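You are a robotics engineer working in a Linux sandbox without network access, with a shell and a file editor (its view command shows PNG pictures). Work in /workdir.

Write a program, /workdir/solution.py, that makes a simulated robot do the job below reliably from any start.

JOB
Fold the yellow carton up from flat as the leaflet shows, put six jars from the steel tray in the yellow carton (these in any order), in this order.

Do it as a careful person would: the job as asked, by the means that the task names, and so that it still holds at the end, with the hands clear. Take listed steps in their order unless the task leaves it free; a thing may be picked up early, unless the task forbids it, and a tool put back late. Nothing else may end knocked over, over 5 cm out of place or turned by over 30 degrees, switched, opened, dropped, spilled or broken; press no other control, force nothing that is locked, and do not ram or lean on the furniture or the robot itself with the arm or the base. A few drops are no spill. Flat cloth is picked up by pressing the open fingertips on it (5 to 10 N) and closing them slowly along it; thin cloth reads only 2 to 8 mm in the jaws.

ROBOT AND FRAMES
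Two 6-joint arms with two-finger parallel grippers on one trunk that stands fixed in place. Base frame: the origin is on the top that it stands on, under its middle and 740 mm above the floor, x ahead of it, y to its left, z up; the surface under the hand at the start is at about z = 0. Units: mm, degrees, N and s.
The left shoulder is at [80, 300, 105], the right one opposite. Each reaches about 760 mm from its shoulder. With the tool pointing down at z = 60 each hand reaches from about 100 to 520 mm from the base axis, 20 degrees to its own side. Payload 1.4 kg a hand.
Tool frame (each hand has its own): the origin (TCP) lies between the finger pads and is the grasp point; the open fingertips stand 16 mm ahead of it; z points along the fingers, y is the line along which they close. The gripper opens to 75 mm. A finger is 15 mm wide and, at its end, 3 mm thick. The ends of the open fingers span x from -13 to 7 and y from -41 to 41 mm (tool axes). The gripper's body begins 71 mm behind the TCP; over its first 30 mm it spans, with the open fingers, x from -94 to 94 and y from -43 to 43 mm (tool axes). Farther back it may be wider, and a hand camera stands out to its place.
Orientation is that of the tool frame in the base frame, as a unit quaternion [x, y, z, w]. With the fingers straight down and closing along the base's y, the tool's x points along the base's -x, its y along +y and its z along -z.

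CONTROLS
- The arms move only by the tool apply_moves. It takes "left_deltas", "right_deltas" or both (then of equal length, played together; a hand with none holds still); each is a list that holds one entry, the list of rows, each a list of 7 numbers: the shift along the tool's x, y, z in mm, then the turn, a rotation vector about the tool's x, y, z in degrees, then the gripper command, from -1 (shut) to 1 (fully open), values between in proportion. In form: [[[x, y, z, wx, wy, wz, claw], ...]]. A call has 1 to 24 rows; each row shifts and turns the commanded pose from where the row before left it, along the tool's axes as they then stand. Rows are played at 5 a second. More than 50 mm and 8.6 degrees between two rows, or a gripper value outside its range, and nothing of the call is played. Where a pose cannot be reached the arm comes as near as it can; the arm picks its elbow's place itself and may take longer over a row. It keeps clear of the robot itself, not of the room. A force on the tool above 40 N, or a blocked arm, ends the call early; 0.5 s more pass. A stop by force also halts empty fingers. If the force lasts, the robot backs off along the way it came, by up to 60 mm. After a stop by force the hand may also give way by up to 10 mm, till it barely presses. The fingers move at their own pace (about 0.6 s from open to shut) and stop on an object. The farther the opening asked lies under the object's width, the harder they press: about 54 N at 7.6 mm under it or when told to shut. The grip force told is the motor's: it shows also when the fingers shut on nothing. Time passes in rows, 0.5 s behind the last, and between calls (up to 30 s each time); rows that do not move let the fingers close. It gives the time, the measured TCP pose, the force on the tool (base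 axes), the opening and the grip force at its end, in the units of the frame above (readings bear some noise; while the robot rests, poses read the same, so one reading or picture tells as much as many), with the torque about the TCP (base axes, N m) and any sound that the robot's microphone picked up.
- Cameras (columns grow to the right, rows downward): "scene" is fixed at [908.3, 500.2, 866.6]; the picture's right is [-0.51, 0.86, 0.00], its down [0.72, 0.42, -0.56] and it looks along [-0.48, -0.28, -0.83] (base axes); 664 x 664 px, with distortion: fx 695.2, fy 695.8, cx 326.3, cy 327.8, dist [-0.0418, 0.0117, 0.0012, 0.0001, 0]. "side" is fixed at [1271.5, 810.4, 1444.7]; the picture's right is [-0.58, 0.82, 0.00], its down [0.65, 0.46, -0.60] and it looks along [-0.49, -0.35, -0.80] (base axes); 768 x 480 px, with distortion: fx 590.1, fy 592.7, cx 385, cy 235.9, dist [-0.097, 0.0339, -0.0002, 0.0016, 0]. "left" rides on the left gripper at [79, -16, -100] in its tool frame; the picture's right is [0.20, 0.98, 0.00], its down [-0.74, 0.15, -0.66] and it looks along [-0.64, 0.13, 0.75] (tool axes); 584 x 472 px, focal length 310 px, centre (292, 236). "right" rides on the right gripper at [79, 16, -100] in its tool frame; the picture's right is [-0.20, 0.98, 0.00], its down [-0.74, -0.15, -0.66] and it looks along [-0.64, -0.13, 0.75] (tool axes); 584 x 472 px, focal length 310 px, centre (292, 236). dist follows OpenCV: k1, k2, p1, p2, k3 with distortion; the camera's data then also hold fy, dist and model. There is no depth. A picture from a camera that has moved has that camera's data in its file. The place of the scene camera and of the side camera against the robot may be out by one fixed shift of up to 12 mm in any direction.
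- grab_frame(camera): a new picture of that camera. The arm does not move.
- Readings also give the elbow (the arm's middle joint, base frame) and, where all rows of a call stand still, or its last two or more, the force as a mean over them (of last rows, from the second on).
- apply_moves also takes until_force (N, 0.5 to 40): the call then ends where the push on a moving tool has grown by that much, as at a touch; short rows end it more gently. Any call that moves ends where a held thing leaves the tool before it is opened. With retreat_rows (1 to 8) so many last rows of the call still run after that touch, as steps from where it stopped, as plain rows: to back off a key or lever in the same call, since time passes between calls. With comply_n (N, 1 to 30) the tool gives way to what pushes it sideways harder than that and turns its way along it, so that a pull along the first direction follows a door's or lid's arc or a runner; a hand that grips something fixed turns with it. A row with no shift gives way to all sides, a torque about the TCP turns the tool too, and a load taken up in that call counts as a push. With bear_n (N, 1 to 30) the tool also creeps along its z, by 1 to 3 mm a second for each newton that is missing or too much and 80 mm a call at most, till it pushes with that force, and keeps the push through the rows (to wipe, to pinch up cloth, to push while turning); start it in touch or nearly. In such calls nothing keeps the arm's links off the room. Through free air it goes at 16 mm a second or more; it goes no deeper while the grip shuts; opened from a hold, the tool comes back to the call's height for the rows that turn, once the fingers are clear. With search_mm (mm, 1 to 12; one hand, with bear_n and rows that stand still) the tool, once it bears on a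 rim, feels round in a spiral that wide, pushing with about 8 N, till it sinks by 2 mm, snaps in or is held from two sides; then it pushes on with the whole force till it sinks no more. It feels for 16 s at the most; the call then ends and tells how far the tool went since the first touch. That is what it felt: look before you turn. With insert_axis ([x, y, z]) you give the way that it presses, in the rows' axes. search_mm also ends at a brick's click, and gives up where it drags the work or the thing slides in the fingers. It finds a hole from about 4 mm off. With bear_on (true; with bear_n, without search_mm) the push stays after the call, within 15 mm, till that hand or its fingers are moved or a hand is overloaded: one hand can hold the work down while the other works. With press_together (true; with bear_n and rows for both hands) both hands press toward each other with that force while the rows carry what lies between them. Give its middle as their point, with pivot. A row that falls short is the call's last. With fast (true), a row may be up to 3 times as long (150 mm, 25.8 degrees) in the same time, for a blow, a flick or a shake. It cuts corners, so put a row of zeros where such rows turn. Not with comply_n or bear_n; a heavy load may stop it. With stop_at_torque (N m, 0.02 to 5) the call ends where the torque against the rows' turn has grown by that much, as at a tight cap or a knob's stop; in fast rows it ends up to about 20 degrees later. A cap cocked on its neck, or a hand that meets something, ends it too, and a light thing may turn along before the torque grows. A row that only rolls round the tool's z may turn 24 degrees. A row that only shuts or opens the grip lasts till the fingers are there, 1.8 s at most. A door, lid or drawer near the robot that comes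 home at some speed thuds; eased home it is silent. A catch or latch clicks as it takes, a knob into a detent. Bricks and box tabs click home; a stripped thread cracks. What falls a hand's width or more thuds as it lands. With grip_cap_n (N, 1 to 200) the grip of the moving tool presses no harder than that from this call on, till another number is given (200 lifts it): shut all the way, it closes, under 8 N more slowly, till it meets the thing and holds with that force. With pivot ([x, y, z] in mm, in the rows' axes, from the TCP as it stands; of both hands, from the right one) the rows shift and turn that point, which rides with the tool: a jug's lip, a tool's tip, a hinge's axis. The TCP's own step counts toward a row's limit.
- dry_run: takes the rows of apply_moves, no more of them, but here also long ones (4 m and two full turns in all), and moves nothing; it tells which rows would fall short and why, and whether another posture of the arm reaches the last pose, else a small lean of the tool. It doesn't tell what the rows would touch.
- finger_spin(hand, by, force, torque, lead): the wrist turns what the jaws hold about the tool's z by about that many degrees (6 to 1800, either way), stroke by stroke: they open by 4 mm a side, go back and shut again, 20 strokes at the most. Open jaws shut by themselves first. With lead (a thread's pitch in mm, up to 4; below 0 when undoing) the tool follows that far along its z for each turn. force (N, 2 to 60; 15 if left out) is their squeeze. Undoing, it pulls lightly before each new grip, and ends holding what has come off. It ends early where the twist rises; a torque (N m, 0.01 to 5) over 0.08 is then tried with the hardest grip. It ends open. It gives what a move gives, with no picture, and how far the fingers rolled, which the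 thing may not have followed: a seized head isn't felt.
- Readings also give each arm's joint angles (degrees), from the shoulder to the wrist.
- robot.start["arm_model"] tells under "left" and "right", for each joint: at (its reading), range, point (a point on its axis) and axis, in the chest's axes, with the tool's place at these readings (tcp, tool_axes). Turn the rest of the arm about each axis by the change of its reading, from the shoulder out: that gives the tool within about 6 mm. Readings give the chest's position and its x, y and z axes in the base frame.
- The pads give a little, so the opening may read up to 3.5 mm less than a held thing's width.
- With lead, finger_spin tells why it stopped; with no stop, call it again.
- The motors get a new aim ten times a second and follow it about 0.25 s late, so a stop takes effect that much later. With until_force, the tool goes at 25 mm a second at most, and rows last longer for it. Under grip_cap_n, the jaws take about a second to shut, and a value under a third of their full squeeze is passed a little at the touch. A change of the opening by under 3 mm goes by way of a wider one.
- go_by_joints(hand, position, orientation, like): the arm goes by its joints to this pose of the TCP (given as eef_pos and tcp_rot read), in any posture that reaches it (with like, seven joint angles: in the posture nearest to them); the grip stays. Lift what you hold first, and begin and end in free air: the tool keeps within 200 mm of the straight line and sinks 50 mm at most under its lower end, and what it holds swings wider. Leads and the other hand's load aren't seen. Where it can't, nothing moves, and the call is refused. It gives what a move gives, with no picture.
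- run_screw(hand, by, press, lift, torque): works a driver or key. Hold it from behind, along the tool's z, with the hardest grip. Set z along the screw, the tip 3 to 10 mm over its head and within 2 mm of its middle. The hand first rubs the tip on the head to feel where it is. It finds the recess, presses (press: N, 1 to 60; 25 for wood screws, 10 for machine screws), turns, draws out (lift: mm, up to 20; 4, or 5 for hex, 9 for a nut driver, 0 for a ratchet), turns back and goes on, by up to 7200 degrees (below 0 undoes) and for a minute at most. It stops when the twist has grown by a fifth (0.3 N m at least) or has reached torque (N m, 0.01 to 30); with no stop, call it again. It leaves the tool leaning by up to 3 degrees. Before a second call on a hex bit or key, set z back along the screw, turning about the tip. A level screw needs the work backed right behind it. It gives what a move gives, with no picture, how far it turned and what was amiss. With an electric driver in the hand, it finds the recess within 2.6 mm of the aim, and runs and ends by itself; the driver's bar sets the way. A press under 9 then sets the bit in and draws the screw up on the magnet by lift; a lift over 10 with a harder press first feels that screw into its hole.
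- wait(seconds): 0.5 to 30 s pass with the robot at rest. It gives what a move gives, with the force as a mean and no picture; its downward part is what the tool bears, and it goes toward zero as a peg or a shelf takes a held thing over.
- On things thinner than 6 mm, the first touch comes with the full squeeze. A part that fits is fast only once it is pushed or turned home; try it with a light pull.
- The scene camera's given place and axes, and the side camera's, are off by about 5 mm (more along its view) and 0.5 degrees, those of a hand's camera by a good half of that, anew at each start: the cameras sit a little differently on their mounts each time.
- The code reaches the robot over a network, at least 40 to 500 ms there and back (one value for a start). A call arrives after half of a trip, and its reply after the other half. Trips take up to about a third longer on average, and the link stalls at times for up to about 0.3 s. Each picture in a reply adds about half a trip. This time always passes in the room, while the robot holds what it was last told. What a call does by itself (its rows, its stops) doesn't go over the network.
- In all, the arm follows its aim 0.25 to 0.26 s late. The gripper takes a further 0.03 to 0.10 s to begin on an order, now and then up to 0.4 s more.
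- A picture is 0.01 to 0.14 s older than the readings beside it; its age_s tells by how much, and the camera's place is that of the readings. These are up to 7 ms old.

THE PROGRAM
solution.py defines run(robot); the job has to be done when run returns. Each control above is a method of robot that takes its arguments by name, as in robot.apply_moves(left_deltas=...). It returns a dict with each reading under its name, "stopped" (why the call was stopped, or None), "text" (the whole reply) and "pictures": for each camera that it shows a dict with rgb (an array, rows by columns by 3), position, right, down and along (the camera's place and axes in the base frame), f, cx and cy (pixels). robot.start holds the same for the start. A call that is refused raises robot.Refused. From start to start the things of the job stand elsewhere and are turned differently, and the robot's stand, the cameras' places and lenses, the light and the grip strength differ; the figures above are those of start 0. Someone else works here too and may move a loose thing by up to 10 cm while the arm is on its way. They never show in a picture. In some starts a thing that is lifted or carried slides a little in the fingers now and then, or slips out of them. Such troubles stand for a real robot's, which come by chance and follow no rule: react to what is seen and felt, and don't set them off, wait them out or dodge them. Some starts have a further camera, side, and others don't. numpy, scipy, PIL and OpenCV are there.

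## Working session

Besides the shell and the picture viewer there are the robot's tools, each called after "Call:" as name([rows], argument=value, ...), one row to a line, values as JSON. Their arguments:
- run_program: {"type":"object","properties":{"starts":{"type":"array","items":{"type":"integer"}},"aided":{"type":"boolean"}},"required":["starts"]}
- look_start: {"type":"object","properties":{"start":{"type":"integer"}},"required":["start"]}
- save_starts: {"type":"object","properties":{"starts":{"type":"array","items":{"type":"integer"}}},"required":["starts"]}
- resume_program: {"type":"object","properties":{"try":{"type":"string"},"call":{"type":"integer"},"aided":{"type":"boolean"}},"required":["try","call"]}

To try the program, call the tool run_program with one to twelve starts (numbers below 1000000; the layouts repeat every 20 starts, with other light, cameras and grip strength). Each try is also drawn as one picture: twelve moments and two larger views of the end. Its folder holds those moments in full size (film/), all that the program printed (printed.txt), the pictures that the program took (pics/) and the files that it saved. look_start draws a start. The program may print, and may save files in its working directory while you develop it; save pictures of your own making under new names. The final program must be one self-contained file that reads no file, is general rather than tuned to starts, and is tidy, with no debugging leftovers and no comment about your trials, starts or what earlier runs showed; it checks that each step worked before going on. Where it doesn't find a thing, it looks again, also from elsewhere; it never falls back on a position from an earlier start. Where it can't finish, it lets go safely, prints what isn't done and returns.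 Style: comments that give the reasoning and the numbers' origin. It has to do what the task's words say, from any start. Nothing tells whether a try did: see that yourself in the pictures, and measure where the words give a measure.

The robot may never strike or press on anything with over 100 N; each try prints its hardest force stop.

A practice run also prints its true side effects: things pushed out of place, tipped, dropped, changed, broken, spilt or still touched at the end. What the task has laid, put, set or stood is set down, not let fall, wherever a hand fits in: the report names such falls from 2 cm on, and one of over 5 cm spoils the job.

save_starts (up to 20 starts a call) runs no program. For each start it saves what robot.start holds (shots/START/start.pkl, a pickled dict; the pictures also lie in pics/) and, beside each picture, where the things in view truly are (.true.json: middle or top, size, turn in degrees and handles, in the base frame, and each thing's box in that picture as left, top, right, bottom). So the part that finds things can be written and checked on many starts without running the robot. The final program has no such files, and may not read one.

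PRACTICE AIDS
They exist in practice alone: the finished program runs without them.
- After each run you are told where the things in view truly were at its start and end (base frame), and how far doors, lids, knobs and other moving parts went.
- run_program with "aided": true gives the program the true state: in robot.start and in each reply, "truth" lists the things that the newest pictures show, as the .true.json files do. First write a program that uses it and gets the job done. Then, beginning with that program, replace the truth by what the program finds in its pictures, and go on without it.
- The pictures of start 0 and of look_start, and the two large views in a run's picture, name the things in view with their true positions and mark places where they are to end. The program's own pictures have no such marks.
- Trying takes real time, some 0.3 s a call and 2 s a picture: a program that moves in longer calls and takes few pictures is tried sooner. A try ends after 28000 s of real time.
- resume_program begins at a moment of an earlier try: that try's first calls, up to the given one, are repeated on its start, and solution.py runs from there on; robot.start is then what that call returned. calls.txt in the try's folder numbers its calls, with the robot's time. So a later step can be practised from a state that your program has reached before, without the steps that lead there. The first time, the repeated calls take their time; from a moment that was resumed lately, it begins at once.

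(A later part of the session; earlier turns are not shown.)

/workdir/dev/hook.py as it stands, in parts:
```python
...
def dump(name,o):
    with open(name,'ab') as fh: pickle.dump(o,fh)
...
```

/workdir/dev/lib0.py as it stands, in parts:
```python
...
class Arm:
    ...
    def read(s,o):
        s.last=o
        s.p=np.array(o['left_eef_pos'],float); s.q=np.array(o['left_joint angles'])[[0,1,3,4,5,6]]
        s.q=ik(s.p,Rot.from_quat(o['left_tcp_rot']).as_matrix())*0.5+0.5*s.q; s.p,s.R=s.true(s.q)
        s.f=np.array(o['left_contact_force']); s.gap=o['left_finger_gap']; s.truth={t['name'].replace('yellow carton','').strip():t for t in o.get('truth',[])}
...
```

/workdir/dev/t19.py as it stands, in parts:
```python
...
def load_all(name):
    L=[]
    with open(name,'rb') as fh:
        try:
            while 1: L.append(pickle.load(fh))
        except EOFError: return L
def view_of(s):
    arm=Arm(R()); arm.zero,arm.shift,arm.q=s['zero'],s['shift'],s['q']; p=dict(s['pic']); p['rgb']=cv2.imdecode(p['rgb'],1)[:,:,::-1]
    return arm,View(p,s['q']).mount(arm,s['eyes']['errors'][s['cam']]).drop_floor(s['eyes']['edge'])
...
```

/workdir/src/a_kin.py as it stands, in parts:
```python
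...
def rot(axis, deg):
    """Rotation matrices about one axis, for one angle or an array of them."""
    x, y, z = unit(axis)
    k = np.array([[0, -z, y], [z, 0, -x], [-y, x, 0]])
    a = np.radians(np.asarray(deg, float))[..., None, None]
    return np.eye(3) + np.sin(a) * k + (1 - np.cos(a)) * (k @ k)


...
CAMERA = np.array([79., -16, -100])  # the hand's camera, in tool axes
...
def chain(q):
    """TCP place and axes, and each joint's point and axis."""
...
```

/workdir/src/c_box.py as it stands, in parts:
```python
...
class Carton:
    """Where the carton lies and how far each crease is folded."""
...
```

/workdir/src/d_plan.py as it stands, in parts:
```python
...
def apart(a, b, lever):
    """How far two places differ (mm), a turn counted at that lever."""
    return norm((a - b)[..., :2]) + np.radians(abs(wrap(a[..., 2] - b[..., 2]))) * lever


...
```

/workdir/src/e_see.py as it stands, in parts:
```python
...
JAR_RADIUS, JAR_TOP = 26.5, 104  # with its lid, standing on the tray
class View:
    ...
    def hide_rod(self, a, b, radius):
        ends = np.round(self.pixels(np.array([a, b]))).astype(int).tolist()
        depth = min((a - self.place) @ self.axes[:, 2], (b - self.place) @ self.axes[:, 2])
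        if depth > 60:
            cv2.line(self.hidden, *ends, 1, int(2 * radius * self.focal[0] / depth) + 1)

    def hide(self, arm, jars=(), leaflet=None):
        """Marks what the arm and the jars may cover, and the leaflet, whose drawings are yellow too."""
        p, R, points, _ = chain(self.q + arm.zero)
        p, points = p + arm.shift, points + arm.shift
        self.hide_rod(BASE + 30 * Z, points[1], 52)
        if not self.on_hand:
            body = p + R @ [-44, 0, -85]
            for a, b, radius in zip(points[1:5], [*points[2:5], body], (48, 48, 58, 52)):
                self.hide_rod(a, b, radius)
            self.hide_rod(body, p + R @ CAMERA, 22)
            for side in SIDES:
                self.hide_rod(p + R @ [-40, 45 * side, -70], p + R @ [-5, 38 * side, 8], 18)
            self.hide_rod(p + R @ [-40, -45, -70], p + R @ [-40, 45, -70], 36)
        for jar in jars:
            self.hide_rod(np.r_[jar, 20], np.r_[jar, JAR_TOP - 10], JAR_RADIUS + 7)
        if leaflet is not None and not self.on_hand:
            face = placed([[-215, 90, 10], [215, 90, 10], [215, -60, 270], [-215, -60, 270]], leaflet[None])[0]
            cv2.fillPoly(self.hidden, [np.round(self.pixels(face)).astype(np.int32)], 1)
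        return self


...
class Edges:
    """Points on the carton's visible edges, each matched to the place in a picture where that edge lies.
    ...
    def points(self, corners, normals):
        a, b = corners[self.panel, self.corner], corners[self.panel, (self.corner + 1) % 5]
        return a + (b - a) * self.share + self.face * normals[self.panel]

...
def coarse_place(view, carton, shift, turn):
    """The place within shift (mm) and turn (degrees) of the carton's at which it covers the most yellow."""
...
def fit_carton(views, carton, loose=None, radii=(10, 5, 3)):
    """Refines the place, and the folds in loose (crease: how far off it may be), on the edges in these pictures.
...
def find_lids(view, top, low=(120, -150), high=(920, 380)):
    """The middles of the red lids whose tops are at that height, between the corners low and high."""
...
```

View /workdir/v/a.png

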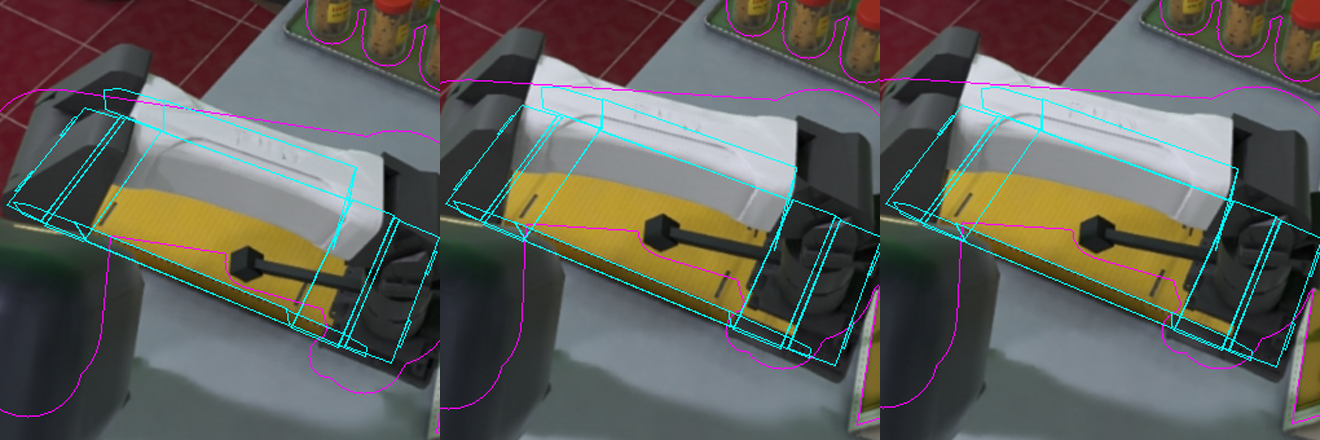

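```bash
cd /workdir && sed -n 260,330p src/e_see.py; sed -n 1,75p src/a_kin.py; ls -d runs/03[3-7]* | tr '\n' ' '
```

```text
            other = fit_carton(views, coarse_place(views[0], other, shift, 6), radii=(6, 3))[0]
        change = max([abs(deg - carton.folds[crease]) for crease, deg in folds.items()], default=0)
        scored.append((sum(covered(view, other) for view in views) - 4 * change, other))
    return max(scored, key=lambda entry: entry[0])[1]


def calibrate(arm, views, touches, blank):
    """The flat blank, seen from several postures and touched, is the calibration target: it gives the
    joints' zero errors, both cameras' errors, and the blank's own place. Priors are the task's figures."""
    prior = x = np.r_[np.zeros(21), blank.place]
    sigma = np.array([0.5, 2, 2, 4, 4, 4, 2, 2, 6, 3, 3, 3, 0.4, 0.4, 0.4, 12, 12, 12, 0.7, 0.7, 0.7, 50, 50, 20])

    def apply(x):
        arm.zero, arm.shift = x[:6], x[6:9]
        for view in views:
            view.mount(arm, x[9:15] if view.on_hand else x[15:21])
        return blank.moved(x[21:])

    def residuals(x):
        model = faces(apply(x))
        # The touch counts as much as a whole edge. The lowest corner of the shut tips is what touched.
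        heights = [way.p[2] + (SHUT_TIPS @ way.R[2]).min() - CARD for way in map(arm.pose, touches)]
        return np.concatenate([e.residuals(*model) for e in edges] + [np.repeat(heights, 20) * 0.5])

    for radius in (60, 40, 20, 10, 5, 3, 3):
        carton = apply(x)
        edges = [Edges(view, carton, radius if view.on_hand else max(3, radius / 5)) for view in views]
        x = settle(residuals, x, prior, sigma, radius / 6)
    carton = apply(x)
    edges = [Edges(view, carton, 8 if view.on_hand else 3) for view in views]
    return carton, x[9:15], x[15:21], min(e.found / max(e.sought, 1) for e in edges)


SHUT_TIPS = np.array([[x, y, TIP] for x in (-9, 3) for y in (-3, 3)], float)


# ---------------------------------------------------------------- finding the table's edge, the leaflet and the jars

def straight_edge(rises, xs, ys, slopes, length):
    """The stretch of that length along which the pictures change most: its two ends.
    rises: for each picture, from above, the change toward greater y."""
    rises = np.array(rises)
    rise = (np.nansum(rises, 0) / np.maximum(np.isfinite(rises).sum(0), 1)).astype(np.float32)
    step, best = ys[1] - ys[0], []
    count = int(length / (xs[1] - xs[0]))
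    for slope in slopes:
        columns = np.arange(len(ys)) + slope * (xs[:, None] - xs.mean()) / step
        sheared = ndimage.map_coordinates(rise, np.broadcast_arrays(np.arange(len(xs))[:, None], columns), order=1)
        summed = np.cumsum(sheared, 0)
        scores = (summed[count:] - summed[:-count]) / count
        i, k = np.unravel_index(scores.argmax(), scores.shape)
        best.append((scores[i, k], [[x, ys[k] + slope * (x - xs.mean())] for x in xs[[i, i + count]]]))
    return np.array(max(best)[1])


def find_table_edge(views):
    """The y at which the grey top ends and the red floor shows. Only from above the top is that the edge itself."""
    xs, ys = np.arange(100, 700, 6.), np.arange(280, 520, 1.)
    rises = [np.clip(view.from_above(view.red, xs, ys + 2.5) - view.from_above(view.red, xs, ys - 2.5), -0.3, 0.3)
             for view in views if view.on_hand]
    return straight_edge(rises, xs, ys, np.arange(-0.06, 0.061, 0.005), 580)[:, 1].mean()


def find_leaflet(views):
    """The place of the leaflet (420 x 193 mm), from its foot, where the table's grey gives way to paler card."""
    xs, ys = np.arange(0, 800, 6.), np.arange(-130, 110, 2.)
    rises = []
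    for view in views:
        light = np.where((view.yellow > 0) | (view.lid > 0), np.nan, view.light)
        rises.append(np.clip(view.from_above(light, xs, ys - 4) - view.from_above(light, xs, ys + 4), -0.15, 0.15))
    a, b = straight_edge(rises, xs, ys, np.arange(-0.4, 0.41, 0.01), 420)
import itertools
import re

import cv2
import numpy as np
from scipy import ndimage, optimize, sparse
from scipy.sparse import csgraph
from scipy.spatial.transform import Rotation

X, Y, Z = np.eye(3)


class Trouble(Exception):
    """A step could not be done; the message says which."""


# ---------------------------------------------------------------- geometry

def sin(deg):
    return np.sin(np.radians(deg))


def cos(deg):
    return np.cos(np.radians(deg))


def angle(y, x):
    return np.degrees(np.arctan2(y, x))


def wrap(deg):
    return (deg + 180) % 360 - 180


def norm(v):
    return np.linalg.norm(v, axis=-1)


def unit(v):
    v = np.asarray(v, float)
    return v / norm(v)[..., None]


def rot(axis, deg):
    """Rotation matrices about one axis, for one angle or an array of them."""
    x, y, z = unit(axis)
    k = np.array([[0, -z, y], [z, 0, -x], [-y, x, 0]])
    a = np.radians(np.asarray(deg, float))[..., None, None]
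    return np.eye(3) + np.sin(a) * k + (1 - np.cos(a)) * (k @ k)


def rotvec(R):
    return np.degrees(Rotation.from_matrix(R).as_rotvec())


def from_rotvec(w):
    return Rotation.from_rotvec(np.radians(w)).as_matrix()


def tool(z, y):
    """The tool's axes for fingers that point along z and close along y."""
    z = unit(z)
    y = unit(y - z * np.dot(y, z))
    return np.column_stack([np.cross(y, z), y, z])


def span(a, b, step):
    """Even steps from a (left out) to b, none longer than step."""
    return np.linspace(a, b, max(1, int(np.ceil(abs(b - a) / step))) + 1)[1:]


# ---------------------------------------------------------------- kinematics
# Lengths and ranges of the left arm, as robot.start["arm_model"] gives them.
# Its third joint never moves and is left out here.

runs/033_start25 runs/033_start30 runs/033_start31 runs/033_start32 runs/033_start39 runs/033_start40 runs/033_start46 runs/033_start57 runs/033_start62 runs/033_start67 runs/034_start41 runs/034_start43 runs/034_start44 runs/034_start48 runs/034_start49 runs/034_start50 runs/034_start51 runs/034_start66 runs/034_start82 runs/034_start87 runs/035_start100 runs/035_start101 runs/035_start102 runs/035_start103 runs/035_start104 runs/035_start105 runs/035_start106 runs/035_start107 runs/035_start108 runs/035_start109 runs/036_start110 runs/036_start111 runs/036_start112 runs/036_start113 runs/036_start114 runs/036_start115 runs/036_start116 runs/036_start117 runs/036_start118 runs/036_start119 runs/037_start115 runs/037_start117 runs/037_start120 runs/037_start121 runs/037_start122 runs/037_start123 runs/037_start124 runs/037_start125 runs/037_start126 runs/037_start127 runs/037_start128 runs/037_start129 
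```

```bash
cd /workdir && cat src/h_jars.py
```

```text
# ---------------------------------------------------------------- the jars

GRIP_HEIGHT = 84  # over a jar's foot: on its lid and neck, so that it hangs upright
SLOTS = np.array([[u, v, 0] for u in (-78, 0, 78) for v in (-42, 42)], float)  # even room to walls and neighbours
EASY_REACH = 635  # further from the arm's axis, the hand lies so flat that its camera meets the carton's wall
SAG = 14  # a rising, loaded hand may truly be this much lower than its aim
JAR_HULL = np.array([[JAR_RADIUS * cos(a), JAR_RADIUS * sin(a), z - GRIP_HEIGHT] for a in range(0, 360, 45) for z in (0, 50)])
TRAY_RIM = np.vstack([np.linspace(a, b, 8) for a, b in zip(TRAY_CORNERS, np.roll(TRAY_CORNERS, 1, 0))])


def bearing(point):
    return angle(point[1] - BASE[1], point[0] - BASE[0])


def jar_way(spot, foot, heading, tilt, gap=0):
    """The grip on an upright jar whose foot is that high; the fingers lean out by tilt, toward heading."""
    out = rot(Z, heading) @ X
    return Way([*spot[:2], foot + GRIP_HEIGHT], tool(out * sin(tilt) - Z * cos(tilt), np.cross(Z, out)), gap)


def end_grips(middles, axes, tilt, sign):
    """Grips on the lid end of jars in any poses. The fingers point to the foot, leaning by tilt toward the jar's own x."""
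    R = axes @ tool(X * sin(tilt) - Z * cos(tilt), sign * Y)
    return middles + (GRIP_HEIGHT - 50) * axes[..., 2], R


def tray_stance(tips, sign):
    """Poses that put the shut tips there, leaning out no more than the reach asks, the camera to one side."""
    out = unit((tips - BASE) * [1, 1, 0])
    tilt = np.clip((radius(tips) - 430) * 0.225, 8, 62)[..., None]
    z, y = out * sin(tilt) - Z * cos(tilt), sign * (out * cos(tilt) + Z * sin(tilt))
    return tips - TIP * z, np.stack([np.cross(y, z), y, z], -1)


class Packer(Work):
    """Puts the jars in the finished carton."""

    def __init__(self, arm, eyes):
        super().__init__(arm, eyes)
        self.home, self.missed = eyes.tray, []

    def pack(self):
        self.until(lambda: self.loading_rating(self.carton.place[None])[0][0] < 500,
                   lambda: self.carry(self.loading_rating), 4, "the carton is not set down where it can be filled")
        self.take_stock(tray=True)
        self.home = self.eyes.tray
        try:
            self.until(lambda: len(self.packed()) == 6, self.next_jar, 24, "not all six jars are in the carton")
        finally:
            self.until(lambda: self.astray(self.eyes.tray) < 1, self.return_tray, 7, "the tray is not back in its place")

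    def loading_rating(self, places):
        """Wholly on the table, clear of the arm's foot, and short of where the tray will be drawn to."""
        reaches = radius(self.eyes.jars) if len(self.eyes.jars) else np.array([EASY_REACH])
        limit = max(385, reaches.min() - max(0, reaches.max() - EASY_REACH) - 100)
        corners = placed(self.carton.panels()["floor",][0], places)
        faults = [2 * (corners[..., 1].max(1) - self.eyes.edge + 8), radius(corners).max(1) - limit,
                  225 - radius(placed(SLOTS, places)).min(1), 0.5 * (40 - self.table().room(self.carton.rim(), places))]
        return (np.maximum(faults, 0) ** 2).sum(0), np.zeros(len(places), int)

    def inside(self, place, half):
        """Which of the jars stand within that rectangle."""
        return Block(place, half).distance(np.c_[self.eyes.jars, np.zeros(len(self.eyes.jars))]) < -10

    def packed(self):
        return self.eyes.jars[self.inside(self.carton.place, (HALF_U, HALF_V))]

    def waiting(self):
        return self.eyes.jars[~self.inside(self.carton.place, (HALF_U, HALF_V))]

    def take_stock(self, tray=False, doubt=False, expected=None):
        """Finds the carton and all the jars, and the tray if asked. Unless six jars are seen to stand,
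        one of them where it is expected, the arm steps aside for another look, and then searches."""
        eyes = self.eyes

        def unsure():
            return doubt or len(eyes.jars) != 6 or (expected is not None and norm(eyes.jars - expected).min() > 25)

        doubt = doubt or len(eyes.fallen) > 0
        eyes.look(self.carton)
        if unsure():
            eyes.go(ASIDE[0])
            eyes.look(self.carton)
        if unsure():
            eyes.search()
        if tray:
            eyes.tray = find_tray(eyes.view, eyes.tray[:2], eyes.tray[2] + np.arange(-36, 37, 2), 135, self.waiting())

    def next_jar(self):
        eyes = self.eyes
        if len(eyes.jars) + len(eyes.fallen) != 6:  # a hidden jar may stand in a slot that looks free
            self.take_stock()
        packed, waiting = self.packed(), self.waiting()
        # A fallen jar comes first, as it may lie in the others' way; but they may as well be in its way.
        if (len(self.missed) < 4 or not len(waiting)) and any(map(self.right_jar, eyes.fallen)):
            return
        if not len(waiting):
            raise Trouble("a jar has fallen where the hand cannot take it" if len(eyes.fallen) else "a jar is not to be seen")
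        off_slot = norm(packed[:, None] - self.carton.world(SLOTS)[:, :2]).min(1)
        if off_slot.max(initial=0) > 20 and len(self.free_slots()) < len(waiting):  # it takes up two places
            self.move_jar(packed[off_slot.argmax()])
        elif self.inside(eyes.tray, TRAY).sum() == len(waiting) and radius(waiting).max() > EASY_REACH + 15:
            self.draw_tray(waiting)
        else:
            self.move_jar(waiting[radius(waiting).argmin()])

    # ------------------------------------------------------------ the tray, whose far jars are out of reach

    def slide_tray(self, price):
        """One straight push of a fingertip on the tray's rim, from inside or from outside."""
        arm, eyes = self.arm, self.eyes
        fixed = Table(eyes.edge, eyes.table(False).blocks[:2] + self.carton.walls() + [TURRET])
        jars = Table(eyes.edge, eyes.table(False).blocks[2:] + [POLE])
        rim = [(np.array([u, side * TRAY[1], 4]), side * Y) for side in SIDES for u in (-115, -65, -43, -20, 0, 20, 43, 65, 115)]
        rim += [(np.array([side * TRAY[0], v, 4]), side * X) for side in SIDES for v in (-70, -22, 0, 22, 70)]
        spots = [(spot - 6 * out, out) for spot, out in rim] + [(spot - 2 * out, -out) for spot, out in rim]  # it slopes
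        spots += [(corner - 7 * np.sign(corner) + 4 * Z, unit(np.sign(corner))) for corner in TRAY_CORNERS]

        def stances(track, tips):
            """The side for the camera that lets the hand go farthest; and its room at each tip."""
            options, back = [], rot(Z, eyes.tray[2] - track[:, 2])  # the jars ride along with the tray
            for sign in SIDES:
                p, R = tray_stance(tips, sign)
                riding = np.einsum("nij,nj->ni", back, p - track * [1, 1, 0]) + eyes.tray * [1, 1, 0]
                options.append((sign, np.min([3 * ease(arm, p, R)[1], fixed.hand_room(p, R), fixed.clearance(tips) - 8,
                                              jars.hand_room(riding, back @ R, np.vstack([BALLS, FLANKS]), -99)], 0)))
            return max(options, key=lambda option: (np.append(option[1] < 7, True).argmax(), option[1].min()))

        def inside(tips, inward):
            return inward[:2] @ (tips[0, :2] - eyes.tray[:2]) > 0

        def path(tips, inward):
            return run_up(tips, inward, 12 if inside(tips, inward) else 24)  # the rim is seen to about 10 mm

        def room(track):
            rims = placed(TRAY_RIM, track)
            return np.minimum.accumulate(np.minimum(fixed.clearance(rims).min(1), eyes.edge + 30 - rims[..., 1].max(1)))

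        def blocked(track, tips, inward):
            if radius(tips[0]) > 715:
                return np.ones(len(track), bool)
            spare, tips = room(track), path(tips, inward)
            return (spare < min(0, spare[0] - 3)) | (stances(track, tips)[1] < 7) | (tips[:, 1] > eyes.edge - 18)

        def cost(track):
            return price(track) + np.maximum(0, 22 - room(track)) ** 2 / 3

        track, tips, inward = plan_shove(eyes.tray, spots, 90, blocked, cost, self.futile)
        sign = stances(track, path(tips, inward))[0]

        def check():
            seen = find_tray(eyes.masked(eyes.snap()), eyes.tray[:2], eyes.tray[2] + np.arange(-24, 25, 3), 110, self.waiting())
            if apart(seen, eyes.tray, 80) > 25:
                self.take_stock(tray=True)
                raise Trouble("the tray has been moved")

        # The tip bears on the tray's floor or on the table, so that it cannot ride up over the rim.
        # Pushing away from the arm it digs in by itself, like a pole, and would jam if it were pressed down too.
        down, drag = (5, 1.5) if inside(tips, inward) else (2, 3)
        down *= 1 - 1.2 * max(0, unit(tips[-1] - tips[0]) @ unit(tips[0] - BASE))
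        self.shove(path(tips, inward)[0], tips[0], tips[-1], lambda tip: Way(*tray_stance(tip, sign), 0),
                   down, drag + 0.6 * len(self.waiting()), check)
        eyes.tray = track[len(track) * 3 // 5]  # it is sought round here, whether it has gone all the way or not
        self.take_stock(tray=True)
        self.judge_push(track, tips, eyes.tray)

    def draw_tray(self, jars):
        tray = self.eyes.tray
        own = np.c_[jars - tray[:2], np.zeros(len(jars))] @ rot(Z, tray[2])
        self.slide_tray(lambda track: 10 * np.maximum(0, radius(placed(own, track)).max(1) - EASY_REACH + 10) +
                        wrap(track[:, 2] - self.home[2]) ** 2 / 2)

    def astray(self, places):
        """How far the tray is from its own place. Under 1 is about half of what the task allows: 26 mm and 15 degrees."""
        return np.hypot(norm((places - self.home)[..., :2]) / 26, wrap(places[..., 2] - self.home[2]) / 15)

    def return_tray(self):
        self.take_stock(tray=True)
        if self.astray(self.eyes.tray) >= 1:
            self.slide_tray(lambda track: 260 * self.astray(track))

    # ------------------------------------------------------------ one jar

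    def rooms(self, table, p, R, gap):
        """The room (mm, or 3 for each degree to a joint's limit) that the hand has in these poses."""
        half = max(gap, 53) / 2 + 4
        fingers = np.array([(x, side * half, z, 4) for side in SIDES for x, z in ((4, 12), (-6, 12), (4, -20), (-30, -20))])
        return np.minimum(3 * ease(self.arm, p, R)[1], table.hand_room(p, R, np.vstack([BALLS, fingers])))

    def room(self, table, ways, loaded=False):
        """The least room along these waypoints."""
        p, R = np.array([way.p for way in ways]), np.array([way.R for way in ways])
        room = self.rooms(table, p, R, ways[0].gap).min()
        return min(room, table.clearance(p[:, None] + JAR_HULL - SAG * Z).min()) if loaded else room

    def passage(self, table, tilt, jar, heading, slot, final):
        """The way from just over the jar's place to over its slot, as low as the things between allow; and its room."""
        options = []
        lifted = jar - 14 * unit(jar - BASE[:2])
        for (foot, last), climb in itertools.product(((92, 76), (80, 76), (136, 124), (124, 124)), (0.25, 0.45, 0.7)):
            ways = [jar_way(lifted + (slot - lifted) * share, np.interp(share, (0, climb, 0.8, 1), (40, foot, foot, last)),
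                            heading + (final - heading) * share, tilt) for share in np.linspace(0, 1, 13)]
            options.append((min(15, self.room(table, ways, True)), ways))
        return max(options, key=lambda option: option[0])

    def free_slots(self, but=None):
        """The empty places in the carton, the near ones first, each shifted a little away from jars that crowd it."""
        shifts = np.array([[u, v, 0] for u in range(-10, 11, 2) for v in range(-10, 11, 2)])
        slots = []
        for slot in SLOTS:
            spots = self.carton.world(slot + shifts)[:, :2]
            to_walls = ([HALF_U - 9, HALF_V - 2] - abs(slot + shifts)[:, :2]).min(1) - JAR_RADIUS
            to_jars = self.eyes.table(False, but).clearance(np.c_[spots, np.zeros(len(spots))]) - JAR_RADIUS
            best = (np.minimum(np.minimum(to_walls + 12, to_jars), 25) - 0.2 * norm(shifts)).argmax()
            slots += [spots[best]] * bool(to_jars[best] > 8)
        return sorted(slots, key=radius)

    def nearer_spots(self, jar):
        """Places on the tray that other jars have left, nearer to the arm than this jar."""
        spots = placed(TRAY_JARS, self.eyes.tray[None])[0]
        free = (self.eyes.table(False).clearance(spots) > JAR_RADIUS + 17) & (radius(spots) < radius(jar) - 30)
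        return sorted(spots[free, :2], key=radius)

    def plan_jar(self, jar, slots):
        """The room that the best plan leaves; the grip, the way to one of the slots, and the pose that sets the jar down."""
        table = self.eyes.table(but=jar).plus(self.carton.walls() + [TURRET])
        foot = JAR_TOP - 100 if Block(self.eyes.tray, TRAY).distance(np.r_[jar, 0]) < 0 else 0
        best = -4, None  # as a last resort a finger may brush a neighbour
        for tilt in range(15, 61, 5):
            grips = [(jar_way(jar, foot, bearing(jar) + turn, tilt, 75), bearing(jar) + turn) for turn in (0, -15, 15, -30, 30)]
            rooms = [min(12, self.room(table, [grip.but(back=back) for back in (0, 35, 70)] + [grip.but(15 * Z)])) for grip, _ in grips]
            (grip, heading), grip_room = grips[np.argmax(rooms)], max(rooms)
            # Near slots are filled first, with the near jars, which allow the most upright hand.
            for slot in slots * bool(grip_room > best[0]):
                sets = [(jar_way(slot, CARD, bearing(slot) + turn, tilt, 66), bearing(slot) + turn)
                        for turn in (0, -10, 10, -20, 20, -35, 35, -50, 50)]
                rooms = [min(10, self.room(table, [way, way.but(40 * Z), way.but(20 * Z, back=50)])) for way, _ in sets]
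                down, final = sets[np.argmax(rooms)]
                if max(rooms) > best[0]:
                    room, ways = self.passage(table, tilt, jar, heading, slot, final)
                    if min(room, grip_room, max(rooms)) > best[0]:
                        best = min(room, grip_room, max(rooms)), (grip, ways, down)
                if best[0] >= 8:
                    return best
        return best

    def has_jar(self):
        return self.arm.aim_gap < 20 and 44 < self.arm.gap < 60  # a lid reads 50 mm in the jaws

    def sag(self):
        """By how much the soft arm rests off its aim."""
        return np.clip(self.arm.aim.p - self.arm.now.p, -12, 12)

    def take(self, above, grip):
        """Goes in and shuts the fingers; gives the aim that holds them at the grip."""
        arm, near = self.arm, grip.but(back=35)
        arm.play(arm.glide(above, near))
        there = arm.feasible(grip.but(self.sag()))
        arm.play(arm.glide(near, there, 12) + [there] + [there.but(gap=0)] * 3)
        return there.but(gap=0)

    def set_down(self, way, anyhow=False):
        """Lowers the jar and lets go of it; but not if it has come to stand on something else."""
        arm, seated = self.arm, way.but(self.sag(), gap=0)
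        softly = [seated.but(4 * Z), seated.but(force=-4 * Z)]
        arm.play(arm.glide(arm.aim, seated.but(12 * Z), 20) + [arm.feasible(way) for way in softly])
        if not self.has_jar() or (arm.now.p[2] > way.p[2] + 18 and not anyhow):
            return False
        here = arm.now.but(gap=66)
        arm.play([here] * 3 + arm.glide(here, arm.eased(here.but(25 * Z, back=55)), 15), insist=True)
        return True

    def move_jar(self, jar):
        arm, eyes = self.arm, self.eyes
        room, plan = self.plan_jar(jar, self.free_slots(jar))
        if room < 6:  # taken again from nearer by, the jar allows a more upright hand
            room, plan = max((room, plan), self.plan_jar(jar, self.nearer_spots(jar)), key=lambda option: option[0])
        if plan is None:
            raise Trouble("a jar is out of reach")
        grip, passage, down = plan
        above = arm.eased(grip.but(20 * Z, back=70))
        arm.play(arm.route(above, 130) + [above] * 2)
        if not eyes.sees_lid(jar):
            self.take_stock(tray=True, doubt=True)
            if not np.any(norm(eyes.jars - jar) < 6):
                raise Trouble("a jar has been moved")
            arm.play(arm.route(above, 130))
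        there = self.take(above, grip)
        path = [arm.feasible(way) for way in [there.but(14 * Z)] + [way.but((there.p - grip.p) * Z) for way in passage]]
        if not (self.has_jar() and arm.play(path) and self.has_jar() and eyes.in_place() and self.set_down(down)):
            if self.has_jar():  # the way is barred, the carton moved or the slot taken, so the jar goes back
                arm.play(path[np.argmin([norm(way.p - arm.now.p) for way in path]):0:-1])
                self.set_down(grip, anyhow=True)
            arm.withdraw()
        self.take_stock(expected=down.p[:2])

    # ------------------------------------------------------------ a jar that has fallen over

    def plan_righting(self, lie):
        """A grip on the jar, and a free spot where the same grip stands it up. The hand can lean by some 70 degrees
        there, so it must take the jar leaning toward its foot. Failing that, the jar is laid down nearer and turned."""
        eyes, (middle, axes) = self.eyes, jar_pose(lie)
        corners = placed(TRAY_CORNERS * 0.97, eyes.tray[None])[0, :, :2]
        rims = [Block([*(a + b) / 2, angle(*(b - a)[::-1])], (norm(b - a) / 2, 0), 4, RIM)
                for a, b in zip(corners, np.roll(corners, 1, 0))]
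        table = eyes.table(False, lie[:2]).plus(self.carton.walls() + rims + [TURRET])
        lies = np.mgrid[200:620:20, 40:eyes.edge - 55:20, 0:360:15, 0:91:90].reshape(4, -1).T
        lies = lies[radius(lies) > 330]  # nearer by, the carton and the arm's foot hem a jar in
        middles, goals = jar_pose(lies)
        ends = (middles[:, None] + [[-30], [0], [30]] * goals[:, None, :, 2]) * [1, 1, 0]
        spare = table.plus([Block(self.carton.place, (HALF_U, HALF_V), 15)]).clearance(ends).min(1) - JAR_RADIUS
        handy = (radius(lies) < 550) & (cos(lies[:, 2] - bearing(lies.T)) < 0.2)  # the lid does not point away from the arm
        upright, laid = (np.flatnonzero((spare > 10) & kind) for kind in (lies[:, 3] > 0, (lies[:, 3] == 0) & handy))
        some = np.r_[upright, laid, laid]
        rolls = np.r_[0 * upright, np.repeat((-12, 12), len(laid))]
        goals, merits = (middles[some], goals[some] @ rot(Z, rolls)), np.minimum(spare[some], 40) / 10 + lies[some, 3] / 12

        def rooms(p, R, gap):
            return np.min([self.rooms(table, at, R, gap) for at in (p, p + 40 * Z, p - 45 * R[..., 2] + 10 * Z)], 0)

        best, turns = (-np.inf, None), np.arange(-40, 41, 5)
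        for tilt, sign in itertools.product(range(20, 141, 10), SIDES):
            p, R = end_grips(middle, axes @ rot(Z, turns), tilt, sign)
            taking = np.minimum(rooms(p, R, 66), 9) - 0.12 * abs(turns)  # on a slant, the lower finger rolls the jar away
            grip = Way(p[taking.argmax()], R[taking.argmax()], 66 + np.clip(2 * taking.max(), 0, 9))
            tried = sum(norm(rotvec(grip.R.T @ other.R)) < 15 for other in self.missed)
            if taking.max() > -12 and taking.max() + merits.max(initial=-np.inf) - 5 * tried > best[0]:
                p, R = end_grips(*goals, tilt, sign)
                setting = rooms(p, R, 66)
                scores = np.where(setting > 3, np.minimum(setting / 2, taking.max()) + merits - 5 * tried, -np.inf)
                if scores.max() > best[0]:
                    best = scores.max(), (grip, Way(p[scores.argmax()], R[scores.argmax()], 66))
        return best[1]

    def right_jar(self, lie):
        """Tries to stand the jar up; False if there is no way to."""
        arm, plan = self.arm, self.plan_righting(lie)
        if plan is None:
            return False
        grip, down = plan
        above = arm.eased(grip.but(20 * Z, back=70))
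        arm.play(arm.route(arm.eased(above.but(max(0, 125 - lowest(above)) * Z)), 130))
        arm.play(arm.glide(arm.aim, above))
        there = self.take(above, grip)
        self.missed = [] if self.has_jar() else self.missed + [grip]
        lifted, over = (arm.eased(way.but((235 - way.p[2]) * Z, gap=0)) for way in (there, down))  # clear of standing jars
        if self.has_jar() and arm.play(arm.glide(there, lifted)) and arm.play(arm.route(over, 125)):
            arm.play(arm.glide(over, down.but(45 * Z, gap=0)))
            self.set_down(down, anyhow=True)
        arm.withdraw()
        self.take_stock()
        return True
```

```bash
cd /workdir && sed -n 75,138p src/a_kin.py; cat src/d_plan.py | sed -n 1,110p
```

```text
BASE = np.array([60., 300, 0])
UPPER_ARM, FOREARM, ELBOW_BEND = 264, np.hypot(245, 60), angle(60, 245)
WRIST_TO_TCP = np.array([44, 0, 166.3])
Q_MIN = np.array([-148, -88, ELBOW_BEND + 12, -88, 2, -118.])  # elbow kept off the stretched pose
Q_MAX = np.array([173, 118, 175, 88, 178, 118.])
DOWN = np.diag([-1., 1, -1])
CAMERA = np.array([79., -16, -100])  # the hand's camera, in tool axes
TIP = 16  # the fingertips stand this far ahead of the TCP
STIFFNESS = np.array([80, 80, 80, 20, 10, 10.])  # N m/rad, from the arm's give under a known force


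def radius(points):
    """The distance from the arm's upright axis."""
    return norm(points[..., :2] - BASE[:2])


def chain(q):
    """TCP place and axes, and each joint's point and axis."""
    r1 = rot(Z, -q[0])
    shoulder = BASE + r1 @ [20, 0, 105]
    elbow = shoulder + r1 @ rot(Y, q[1]) @ [0, 0, UPPER_ARM]
    fore = elbow + r1 @ rot(Y, q[1] + q[2] - 90) @ [245, 0, 60]
    r4 = r1 @ rot(Y, q[1] + q[2] + q[3] - 180)
    wrist = fore + r4 @ [0, 0, -74]
    r5 = r4 @ rot(X, q[4] - 90)
    R = r5 @ rot(Z, q[5]) @ DOWN
    points = np.array([BASE, shoulder, elbow, fore, wrist, wrist])
    axes = np.array([-Z, r1[:, 1], r1[:, 1], r1[:, 1], r4[:, 0], r5[:, 2]])
    return wrist + R @ WRIST_TO_TCP, R, points, axes


def forward(q):
    return chain(q)[:2]


def inverse(p, R):
    """Joint angles (elbow up) for one pose or arrays of poses; NaN out of reach."""
    x, y, z = np.moveaxis(p - R @ WRIST_TO_TCP - BASE, -1, 0)
    out = np.hypot(x, y)
    # The tool's axes as seen along and across the arm's own plane.
    along = (x * R[..., 0, 2] + y * R[..., 1, 2]) / out
    across = (x[..., None] * R[..., 1, :] - y[..., None] * R[..., 0, :]) / out[..., None]
    pitch = angle(along, R[..., 2, 2]) % 360
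    r, h = out - 20 - 74 * sin(pitch), z - 105 - 74 * cos(pitch)
    c = (r * r + h * h - UPPER_ARM ** 2 - FOREARM ** 2) / (2 * UPPER_ARM * FOREARM)
    bend = np.degrees(np.arccos(np.where(abs(c) <= 1, c, np.nan)))
    q2 = angle(r, h) - angle(FOREARM * sin(bend), UPPER_ARM + FOREARM * cos(bend))
    q3 = bend + ELBOW_BEND
    q5 = 90 + np.degrees(np.arcsin(np.clip(across[..., 2], -1, 1)))
    return np.stack([-angle(y, x), q2, q3, pitch - q2 - q3, q5, angle(-across[..., 0], across[..., 1])], -1)


def margin(q):
    """Degrees left to the nearest joint limit."""
    return np.nan_to_num(np.minimum(q - Q_MIN, Q_MAX - q).min(-1), nan=-99)


def give(q, force, at):
    """How far the soft joints must be led on for the arm to press with that force there."""
    _, _, points, axes = chain(q)
    return np.degrees((np.cross((at - points) / 1000, force) * axes).sum(1) / STIFFNESS)


# ---------------------------------------------------------------- room on the table

class Block:
    """An upright thing to keep clear of: a rectangle at a place (x, y, yaw), grown all round by a rounding.
    With lean it slopes back, toward its own -y."""

    def __init__(self, place, half=(0, 0), rounding=0, height=999, lean=0):
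        self.place, self.half, self.rounding, self.height, self.lean = place, half, rounding, height, lean

    def distance(self, points):
        x, y, z = points[..., 0] - self.place[0], points[..., 1] - self.place[1], points[..., 2]
        c, s = cos(self.place[2]), sin(self.place[2])
        u, v = abs(c * x + s * y) - self.half[0], abs(c * y - s * x + self.lean * z) - self.half[1]
        flat = np.hypot(np.maximum(u, 0), np.maximum(v, 0)) + np.minimum(np.maximum(u, v), 0) - self.rounding
        return np.where(z > self.height, np.hypot(np.maximum(flat, 0), z - self.height), flat)


POLE = Block((0, 0, 0), rounding=65)  # the trunk's foot
TURRET = Block(BASE, rounding=52, height=150)  # the arm's own foot and shoulder; only flat card passes under them
# The robot keeps its hand off the beam that carries the arms. How far, by dry runs: fingers, camera, gripper's body.
BEAM = Block((BASE[0], 0, 0), (0, 400), height=105)
KEEP_OFF = (((0, 0, 0), 80), (CAMERA, 85), ((-44, 0, -90), 112))
# Balls that fill the hand (tool x, y, z and radius): rails, motor, wrist, the camera and its bracket.
BALLS = np.array([(-75, -20, -62, 25), (-75, 20, -62, 25), (-25, -18, -78, 27), (-25, 18, -78, 27), (-44, 0, -115, 42),
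                  (-44, 0, -166, 48), (80, -16, -107, 19), (40, -10, -112, 16)], float)
FLANKS = np.array([(-4, 0, 0, 8), (-15, 0, -15, 16), (-36, 0, -40, 20)], float)  # the shut fingers, which widen to one side
PLACES = np.stack(np.meshgrid(np.arange(190, 481, 10.), np.arange(130, 331, 10.), np.arange(-180, 180, 7.5),
                              indexing="ij"), -1)


class Table:
    """The y of the table's left edge, and the things that stand on it."""

    def __init__(self, edge, blocks):
        self.edge, self.blocks = edge, blocks

    def plus(self, blocks):
        return Table(self.edge, self.blocks + blocks)

    def clearance(self, points):
        return np.min([block.distance(points) for block in self.blocks], 0)

    def hand_room(self, p, R, balls=BALLS, top=0):
        """How near (mm) the hand comes to anything, or to the table's top, for one pose or arrays of poses."""
        points = p[..., None, :] + balls[:, :3] @ np.swapaxes(R, -1, -2)
        return (np.minimum(self.clearance(points), points[..., 2] - top) - balls[:, 3]).min(-1)

    def room(self, rim, places):
        """How near (mm) the card's rim comes to anything, for the carton at each of these places."""
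        room = np.empty(len(places))
        for i in range(0, len(places), 3000):
            points = placed(rim, places[i:i + 3000])
            turret = TURRET.distance(points)
            turret = np.where(rim[:, 2] > 6, turret, np.maximum(turret, 8))  # flat card may pass, but rather not
            room[i:i + 3000] = np.minimum(self.clearance(points), turret).min(1)
        return np.minimum(room, self.edge - 40 - places[:, 1])  # its weight must stay well over the table


def placed(points, places):
    """Points of a thing's own frame in the base frame, for each of several places."""
    return np.asarray(points, float) @ rot(Z, -places[:, 2]) + (places * [1, 1, 0])[:, None]


def apart(a, b, lever):
    """How far two places differ (mm), a turn counted at that lever."""
    return norm((a - b)[..., :2]) + np.radians(abs(wrap(a[..., 2] - b[..., 2]))) * lever


def ease(arm, p, R):
    """The joints for these poses, and their margin; less where the hand crowds the robot's own body."""
    q = arm.joints(p, R)
    crowded = np.minimum(norm(p[..., :2] - BASE[:2]) - 140, norm((p - R @ WRIST_TO_TCP - BASE)[..., :2]) - 90)
    for part, clear in KEEP_OFF:
        crowded = np.minimum(crowded, BEAM.distance(p + R @ part) - clear)
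    return q, np.minimum(margin(q), crowded / 5)


def reach(arm, table, ways, places):
    """The least margin (degrees, or 3 mm of room for each) over waypoints of the carton's frame, for several places."""
    room, alive, roll = np.full(len(places), 99.), np.arange(len(places)), np.nan
    turns = rot(Z, places[:, 2])
    for way in ways:
        p, R = turns[alive] @ way.p + places[alive] * [1, 1, 0], turns[alive] @ way.R
        q, spare = ease(arm, p, R)
        spare[abs(q[:, 5] - roll) > 120] = -99  # the roll cannot wrap round
        ok = spare > 0
        if way.p[2] > 25:  # lower than that, the hand works beyond the table's edge
            spare[ok] = np.minimum(spare[ok], table.hand_room(p[ok], R[ok], BALLS[[0, 1, 5, 6]]) / 3 + 1)
        room[alive] = np.minimum(room[alive], spare)
        alive, roll = alive[ok], q[ok, 5]
    return room


def best_style(arm, table, job, styles, places):
    """job(*style) gives waypoints; the style that suits each place best, and the margin it leaves.
    A style's last entry is its pitch, of which less is better."""
    rooms = np.array([reach(arm, table, job(*style), places) for style in styles])
    best = (np.minimum(rooms, 8) - 0.06 * np.abs(np.array(styles)[:, -1:])).argmax(0)
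    return best, rooms[best, np.arange(len(places))]


def plan_carry(arm, table, carton, grips, goal_cost):
    """The cheapest way to slide the carton to a good place, as legs of (grip, places); none if there is no way.
    goal_cost(places) is infinite where the next step cannot be done."""
    places = PLACES.reshape(-1, 3)
    room = table.room(carton.rim(), places)
    near = apart(places, carton.place, 85)
    keep = np.flatnonzero((room > -12) | ((near < near.min() + 50) & (room > -30)))
    places, room, near, n = places[keep], room[keep], near[keep], len(keep)
    index = np.full(PLACES.shape[:3], -1, np.int32)
```

```bash
cd /workdir && cp -r src src_old5 && python3 - <<'P'
import re
p='src/e_see.py'; s=open(p).read()
s=s.replace("""        p, R, points, _ = chain(self.q + arm.zero)
""","""        p, R, points, axes = chain(self.q + arm.zero)
""")
s=s.replace("""            self.hide_rod(body, p + R @ CAMERA, 22)
""","""            knuckle = points[2] + rot(axes[2], -30) @ (points[3] - points[2]) / 3  # the forearm is cranked
            self.hide_rod(knuckle, points[3], 46)
            self.hide_rod(body, p + R @ CAMERA, 22)
""")
open(p,'w').write(s)
P
cat > dev/t33.py <<'P'
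# how well is each logged fit pinned, and how wrong is it?
exec(open('/workdir/dev/t19.py').read().split('if __name__')[0])
import re
cv2.setNumThreads(1)
out=[]
for d in sorted(sum([glob.glob(f'/workdir/runs/{r}') for r in sys.argv[2:]],[])):
    log=open(d+'/log.txt').read()
    seen={int(m[1]):(np.array(eval(m[2]),float)-np.array(eval(m[3]),float)) for m in re.finditer(r' (\d+) see (\[\S+\])  sh.*err(\[\S+\])',log)}
    S=load_all(d+'/shots.pkl')
    for s in S:
        if s['n'] not in seen: continue
        arm,v=view_of(s); e=s['eyes']; v.hide(arm,find_lids(v,JAR_TOP),e['leaflet']); c=Carton(*seen[s['n']],e['carton'][1])
        loose={k:4 for k,deg in c.folds.items() if abs(deg)>5}
        f,sh=fit_carton([v],coarse_place(v,c,130,36),loose); E=Edges(v,f,2.5); n=E.across[E.good]
        lam=np.linalg.eigvalsh(n.T@n)[0]
        out.append((d.split('start')[1],s['n'],sh,lam,E.found,apart(f.place,c.place,130)))
pickle.dump(out,open(sys.argv[1],'wb'))
P
(python3 dev/t33.py /tmp/a.pkl 037_start117 036_start117 037_start127 037_start121 &) ; python3 dev/t33.py /tmp/b.pkl 033_start62 '032_start37' 033_start57 033_start67; sleep 20; python3 - <<'P'
import pickle,numpy as np
o=pickle.load(open('/tmp/a.pkl','rb'))+pickle.load(open('/tmp/b.pkl','rb'))
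print(len(o))
for x in sorted(o,key=lambda x:x[3])[:28]+[x for x in o if x[5]>7]: print(x[0],x[1],*np.round(x[2:],2))
P
```

```text
433
117 69 0.87 0.0 39.0 4.72
117 77 0.87 0.0 41.0 11.6
117 85 0.85 0.0 41.0 11.76
117 81 0.87 0.0 41.0 12.96
117 63 0.87 0.0 41.0 11.67
117 67 0.87 0.0 41.0 11.61
117 79 1.0 0.0 47.0 5.6
117 65 0.83 0.0 38.0 10.28
117 79 0.87 0.0 40.0 4.72
117 71 0.87 0.0 40.0 2.77
117 73 0.83 0.0 38.0 10.28
117 81 1.0 0.0 46.0 9.67
117 87 0.87 0.0 41.0 4.4
117 83 0.87 0.0 41.0 5.04
62 80 0.84 0.03 36.0 39.83
117 23 0.86 3.05 56.0 1.52
117 23 0.88 4.0 58.0 1.02
117 20 0.93 4.82 66.0 0.89
117 20 0.93 4.82 66.0 0.64
117 18 0.82 8.78 62.0 4.43
117 18 0.82 8.79 63.0 4.82
127 81 0.94 10.93 45.0 2.48
37 79 0.92 12.89 56.0 0.28
62 20 0.98 15.76 44.0 2.32
37 23 0.97 15.83 58.0 1.02
127 25 0.98 15.98 53.0 4.01
67 38 0.98 16.21 117.0 1.93
117 85 0.6 16.88 55.0 1.69
117 81 1.0 0.0 46.0 9.67
117 127 0.89 31.95 118.0 7.02
117 63 0.87 0.0 41.0 11.67
117 65 0.83 0.0 38.0 10.28
117 67 0.87 0.0 41.0 11.61
117 73 0.83 0.0 38.0 10.28
117 77 0.87 0.0 41.0 11.6
117 81 0.87 0.0 41.0 12.96
117 85 0.85 0.0 41.0 11.76
121 208 0.7 17.99 78.0 33.43
121 247 0.71 18.31 79.0 32.65
127 18 1.0 49.41 114.0 19.32
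62 80 0.84 0.03 36.0 39.83
67 18 0.99 38.36 123.0 13.17
```

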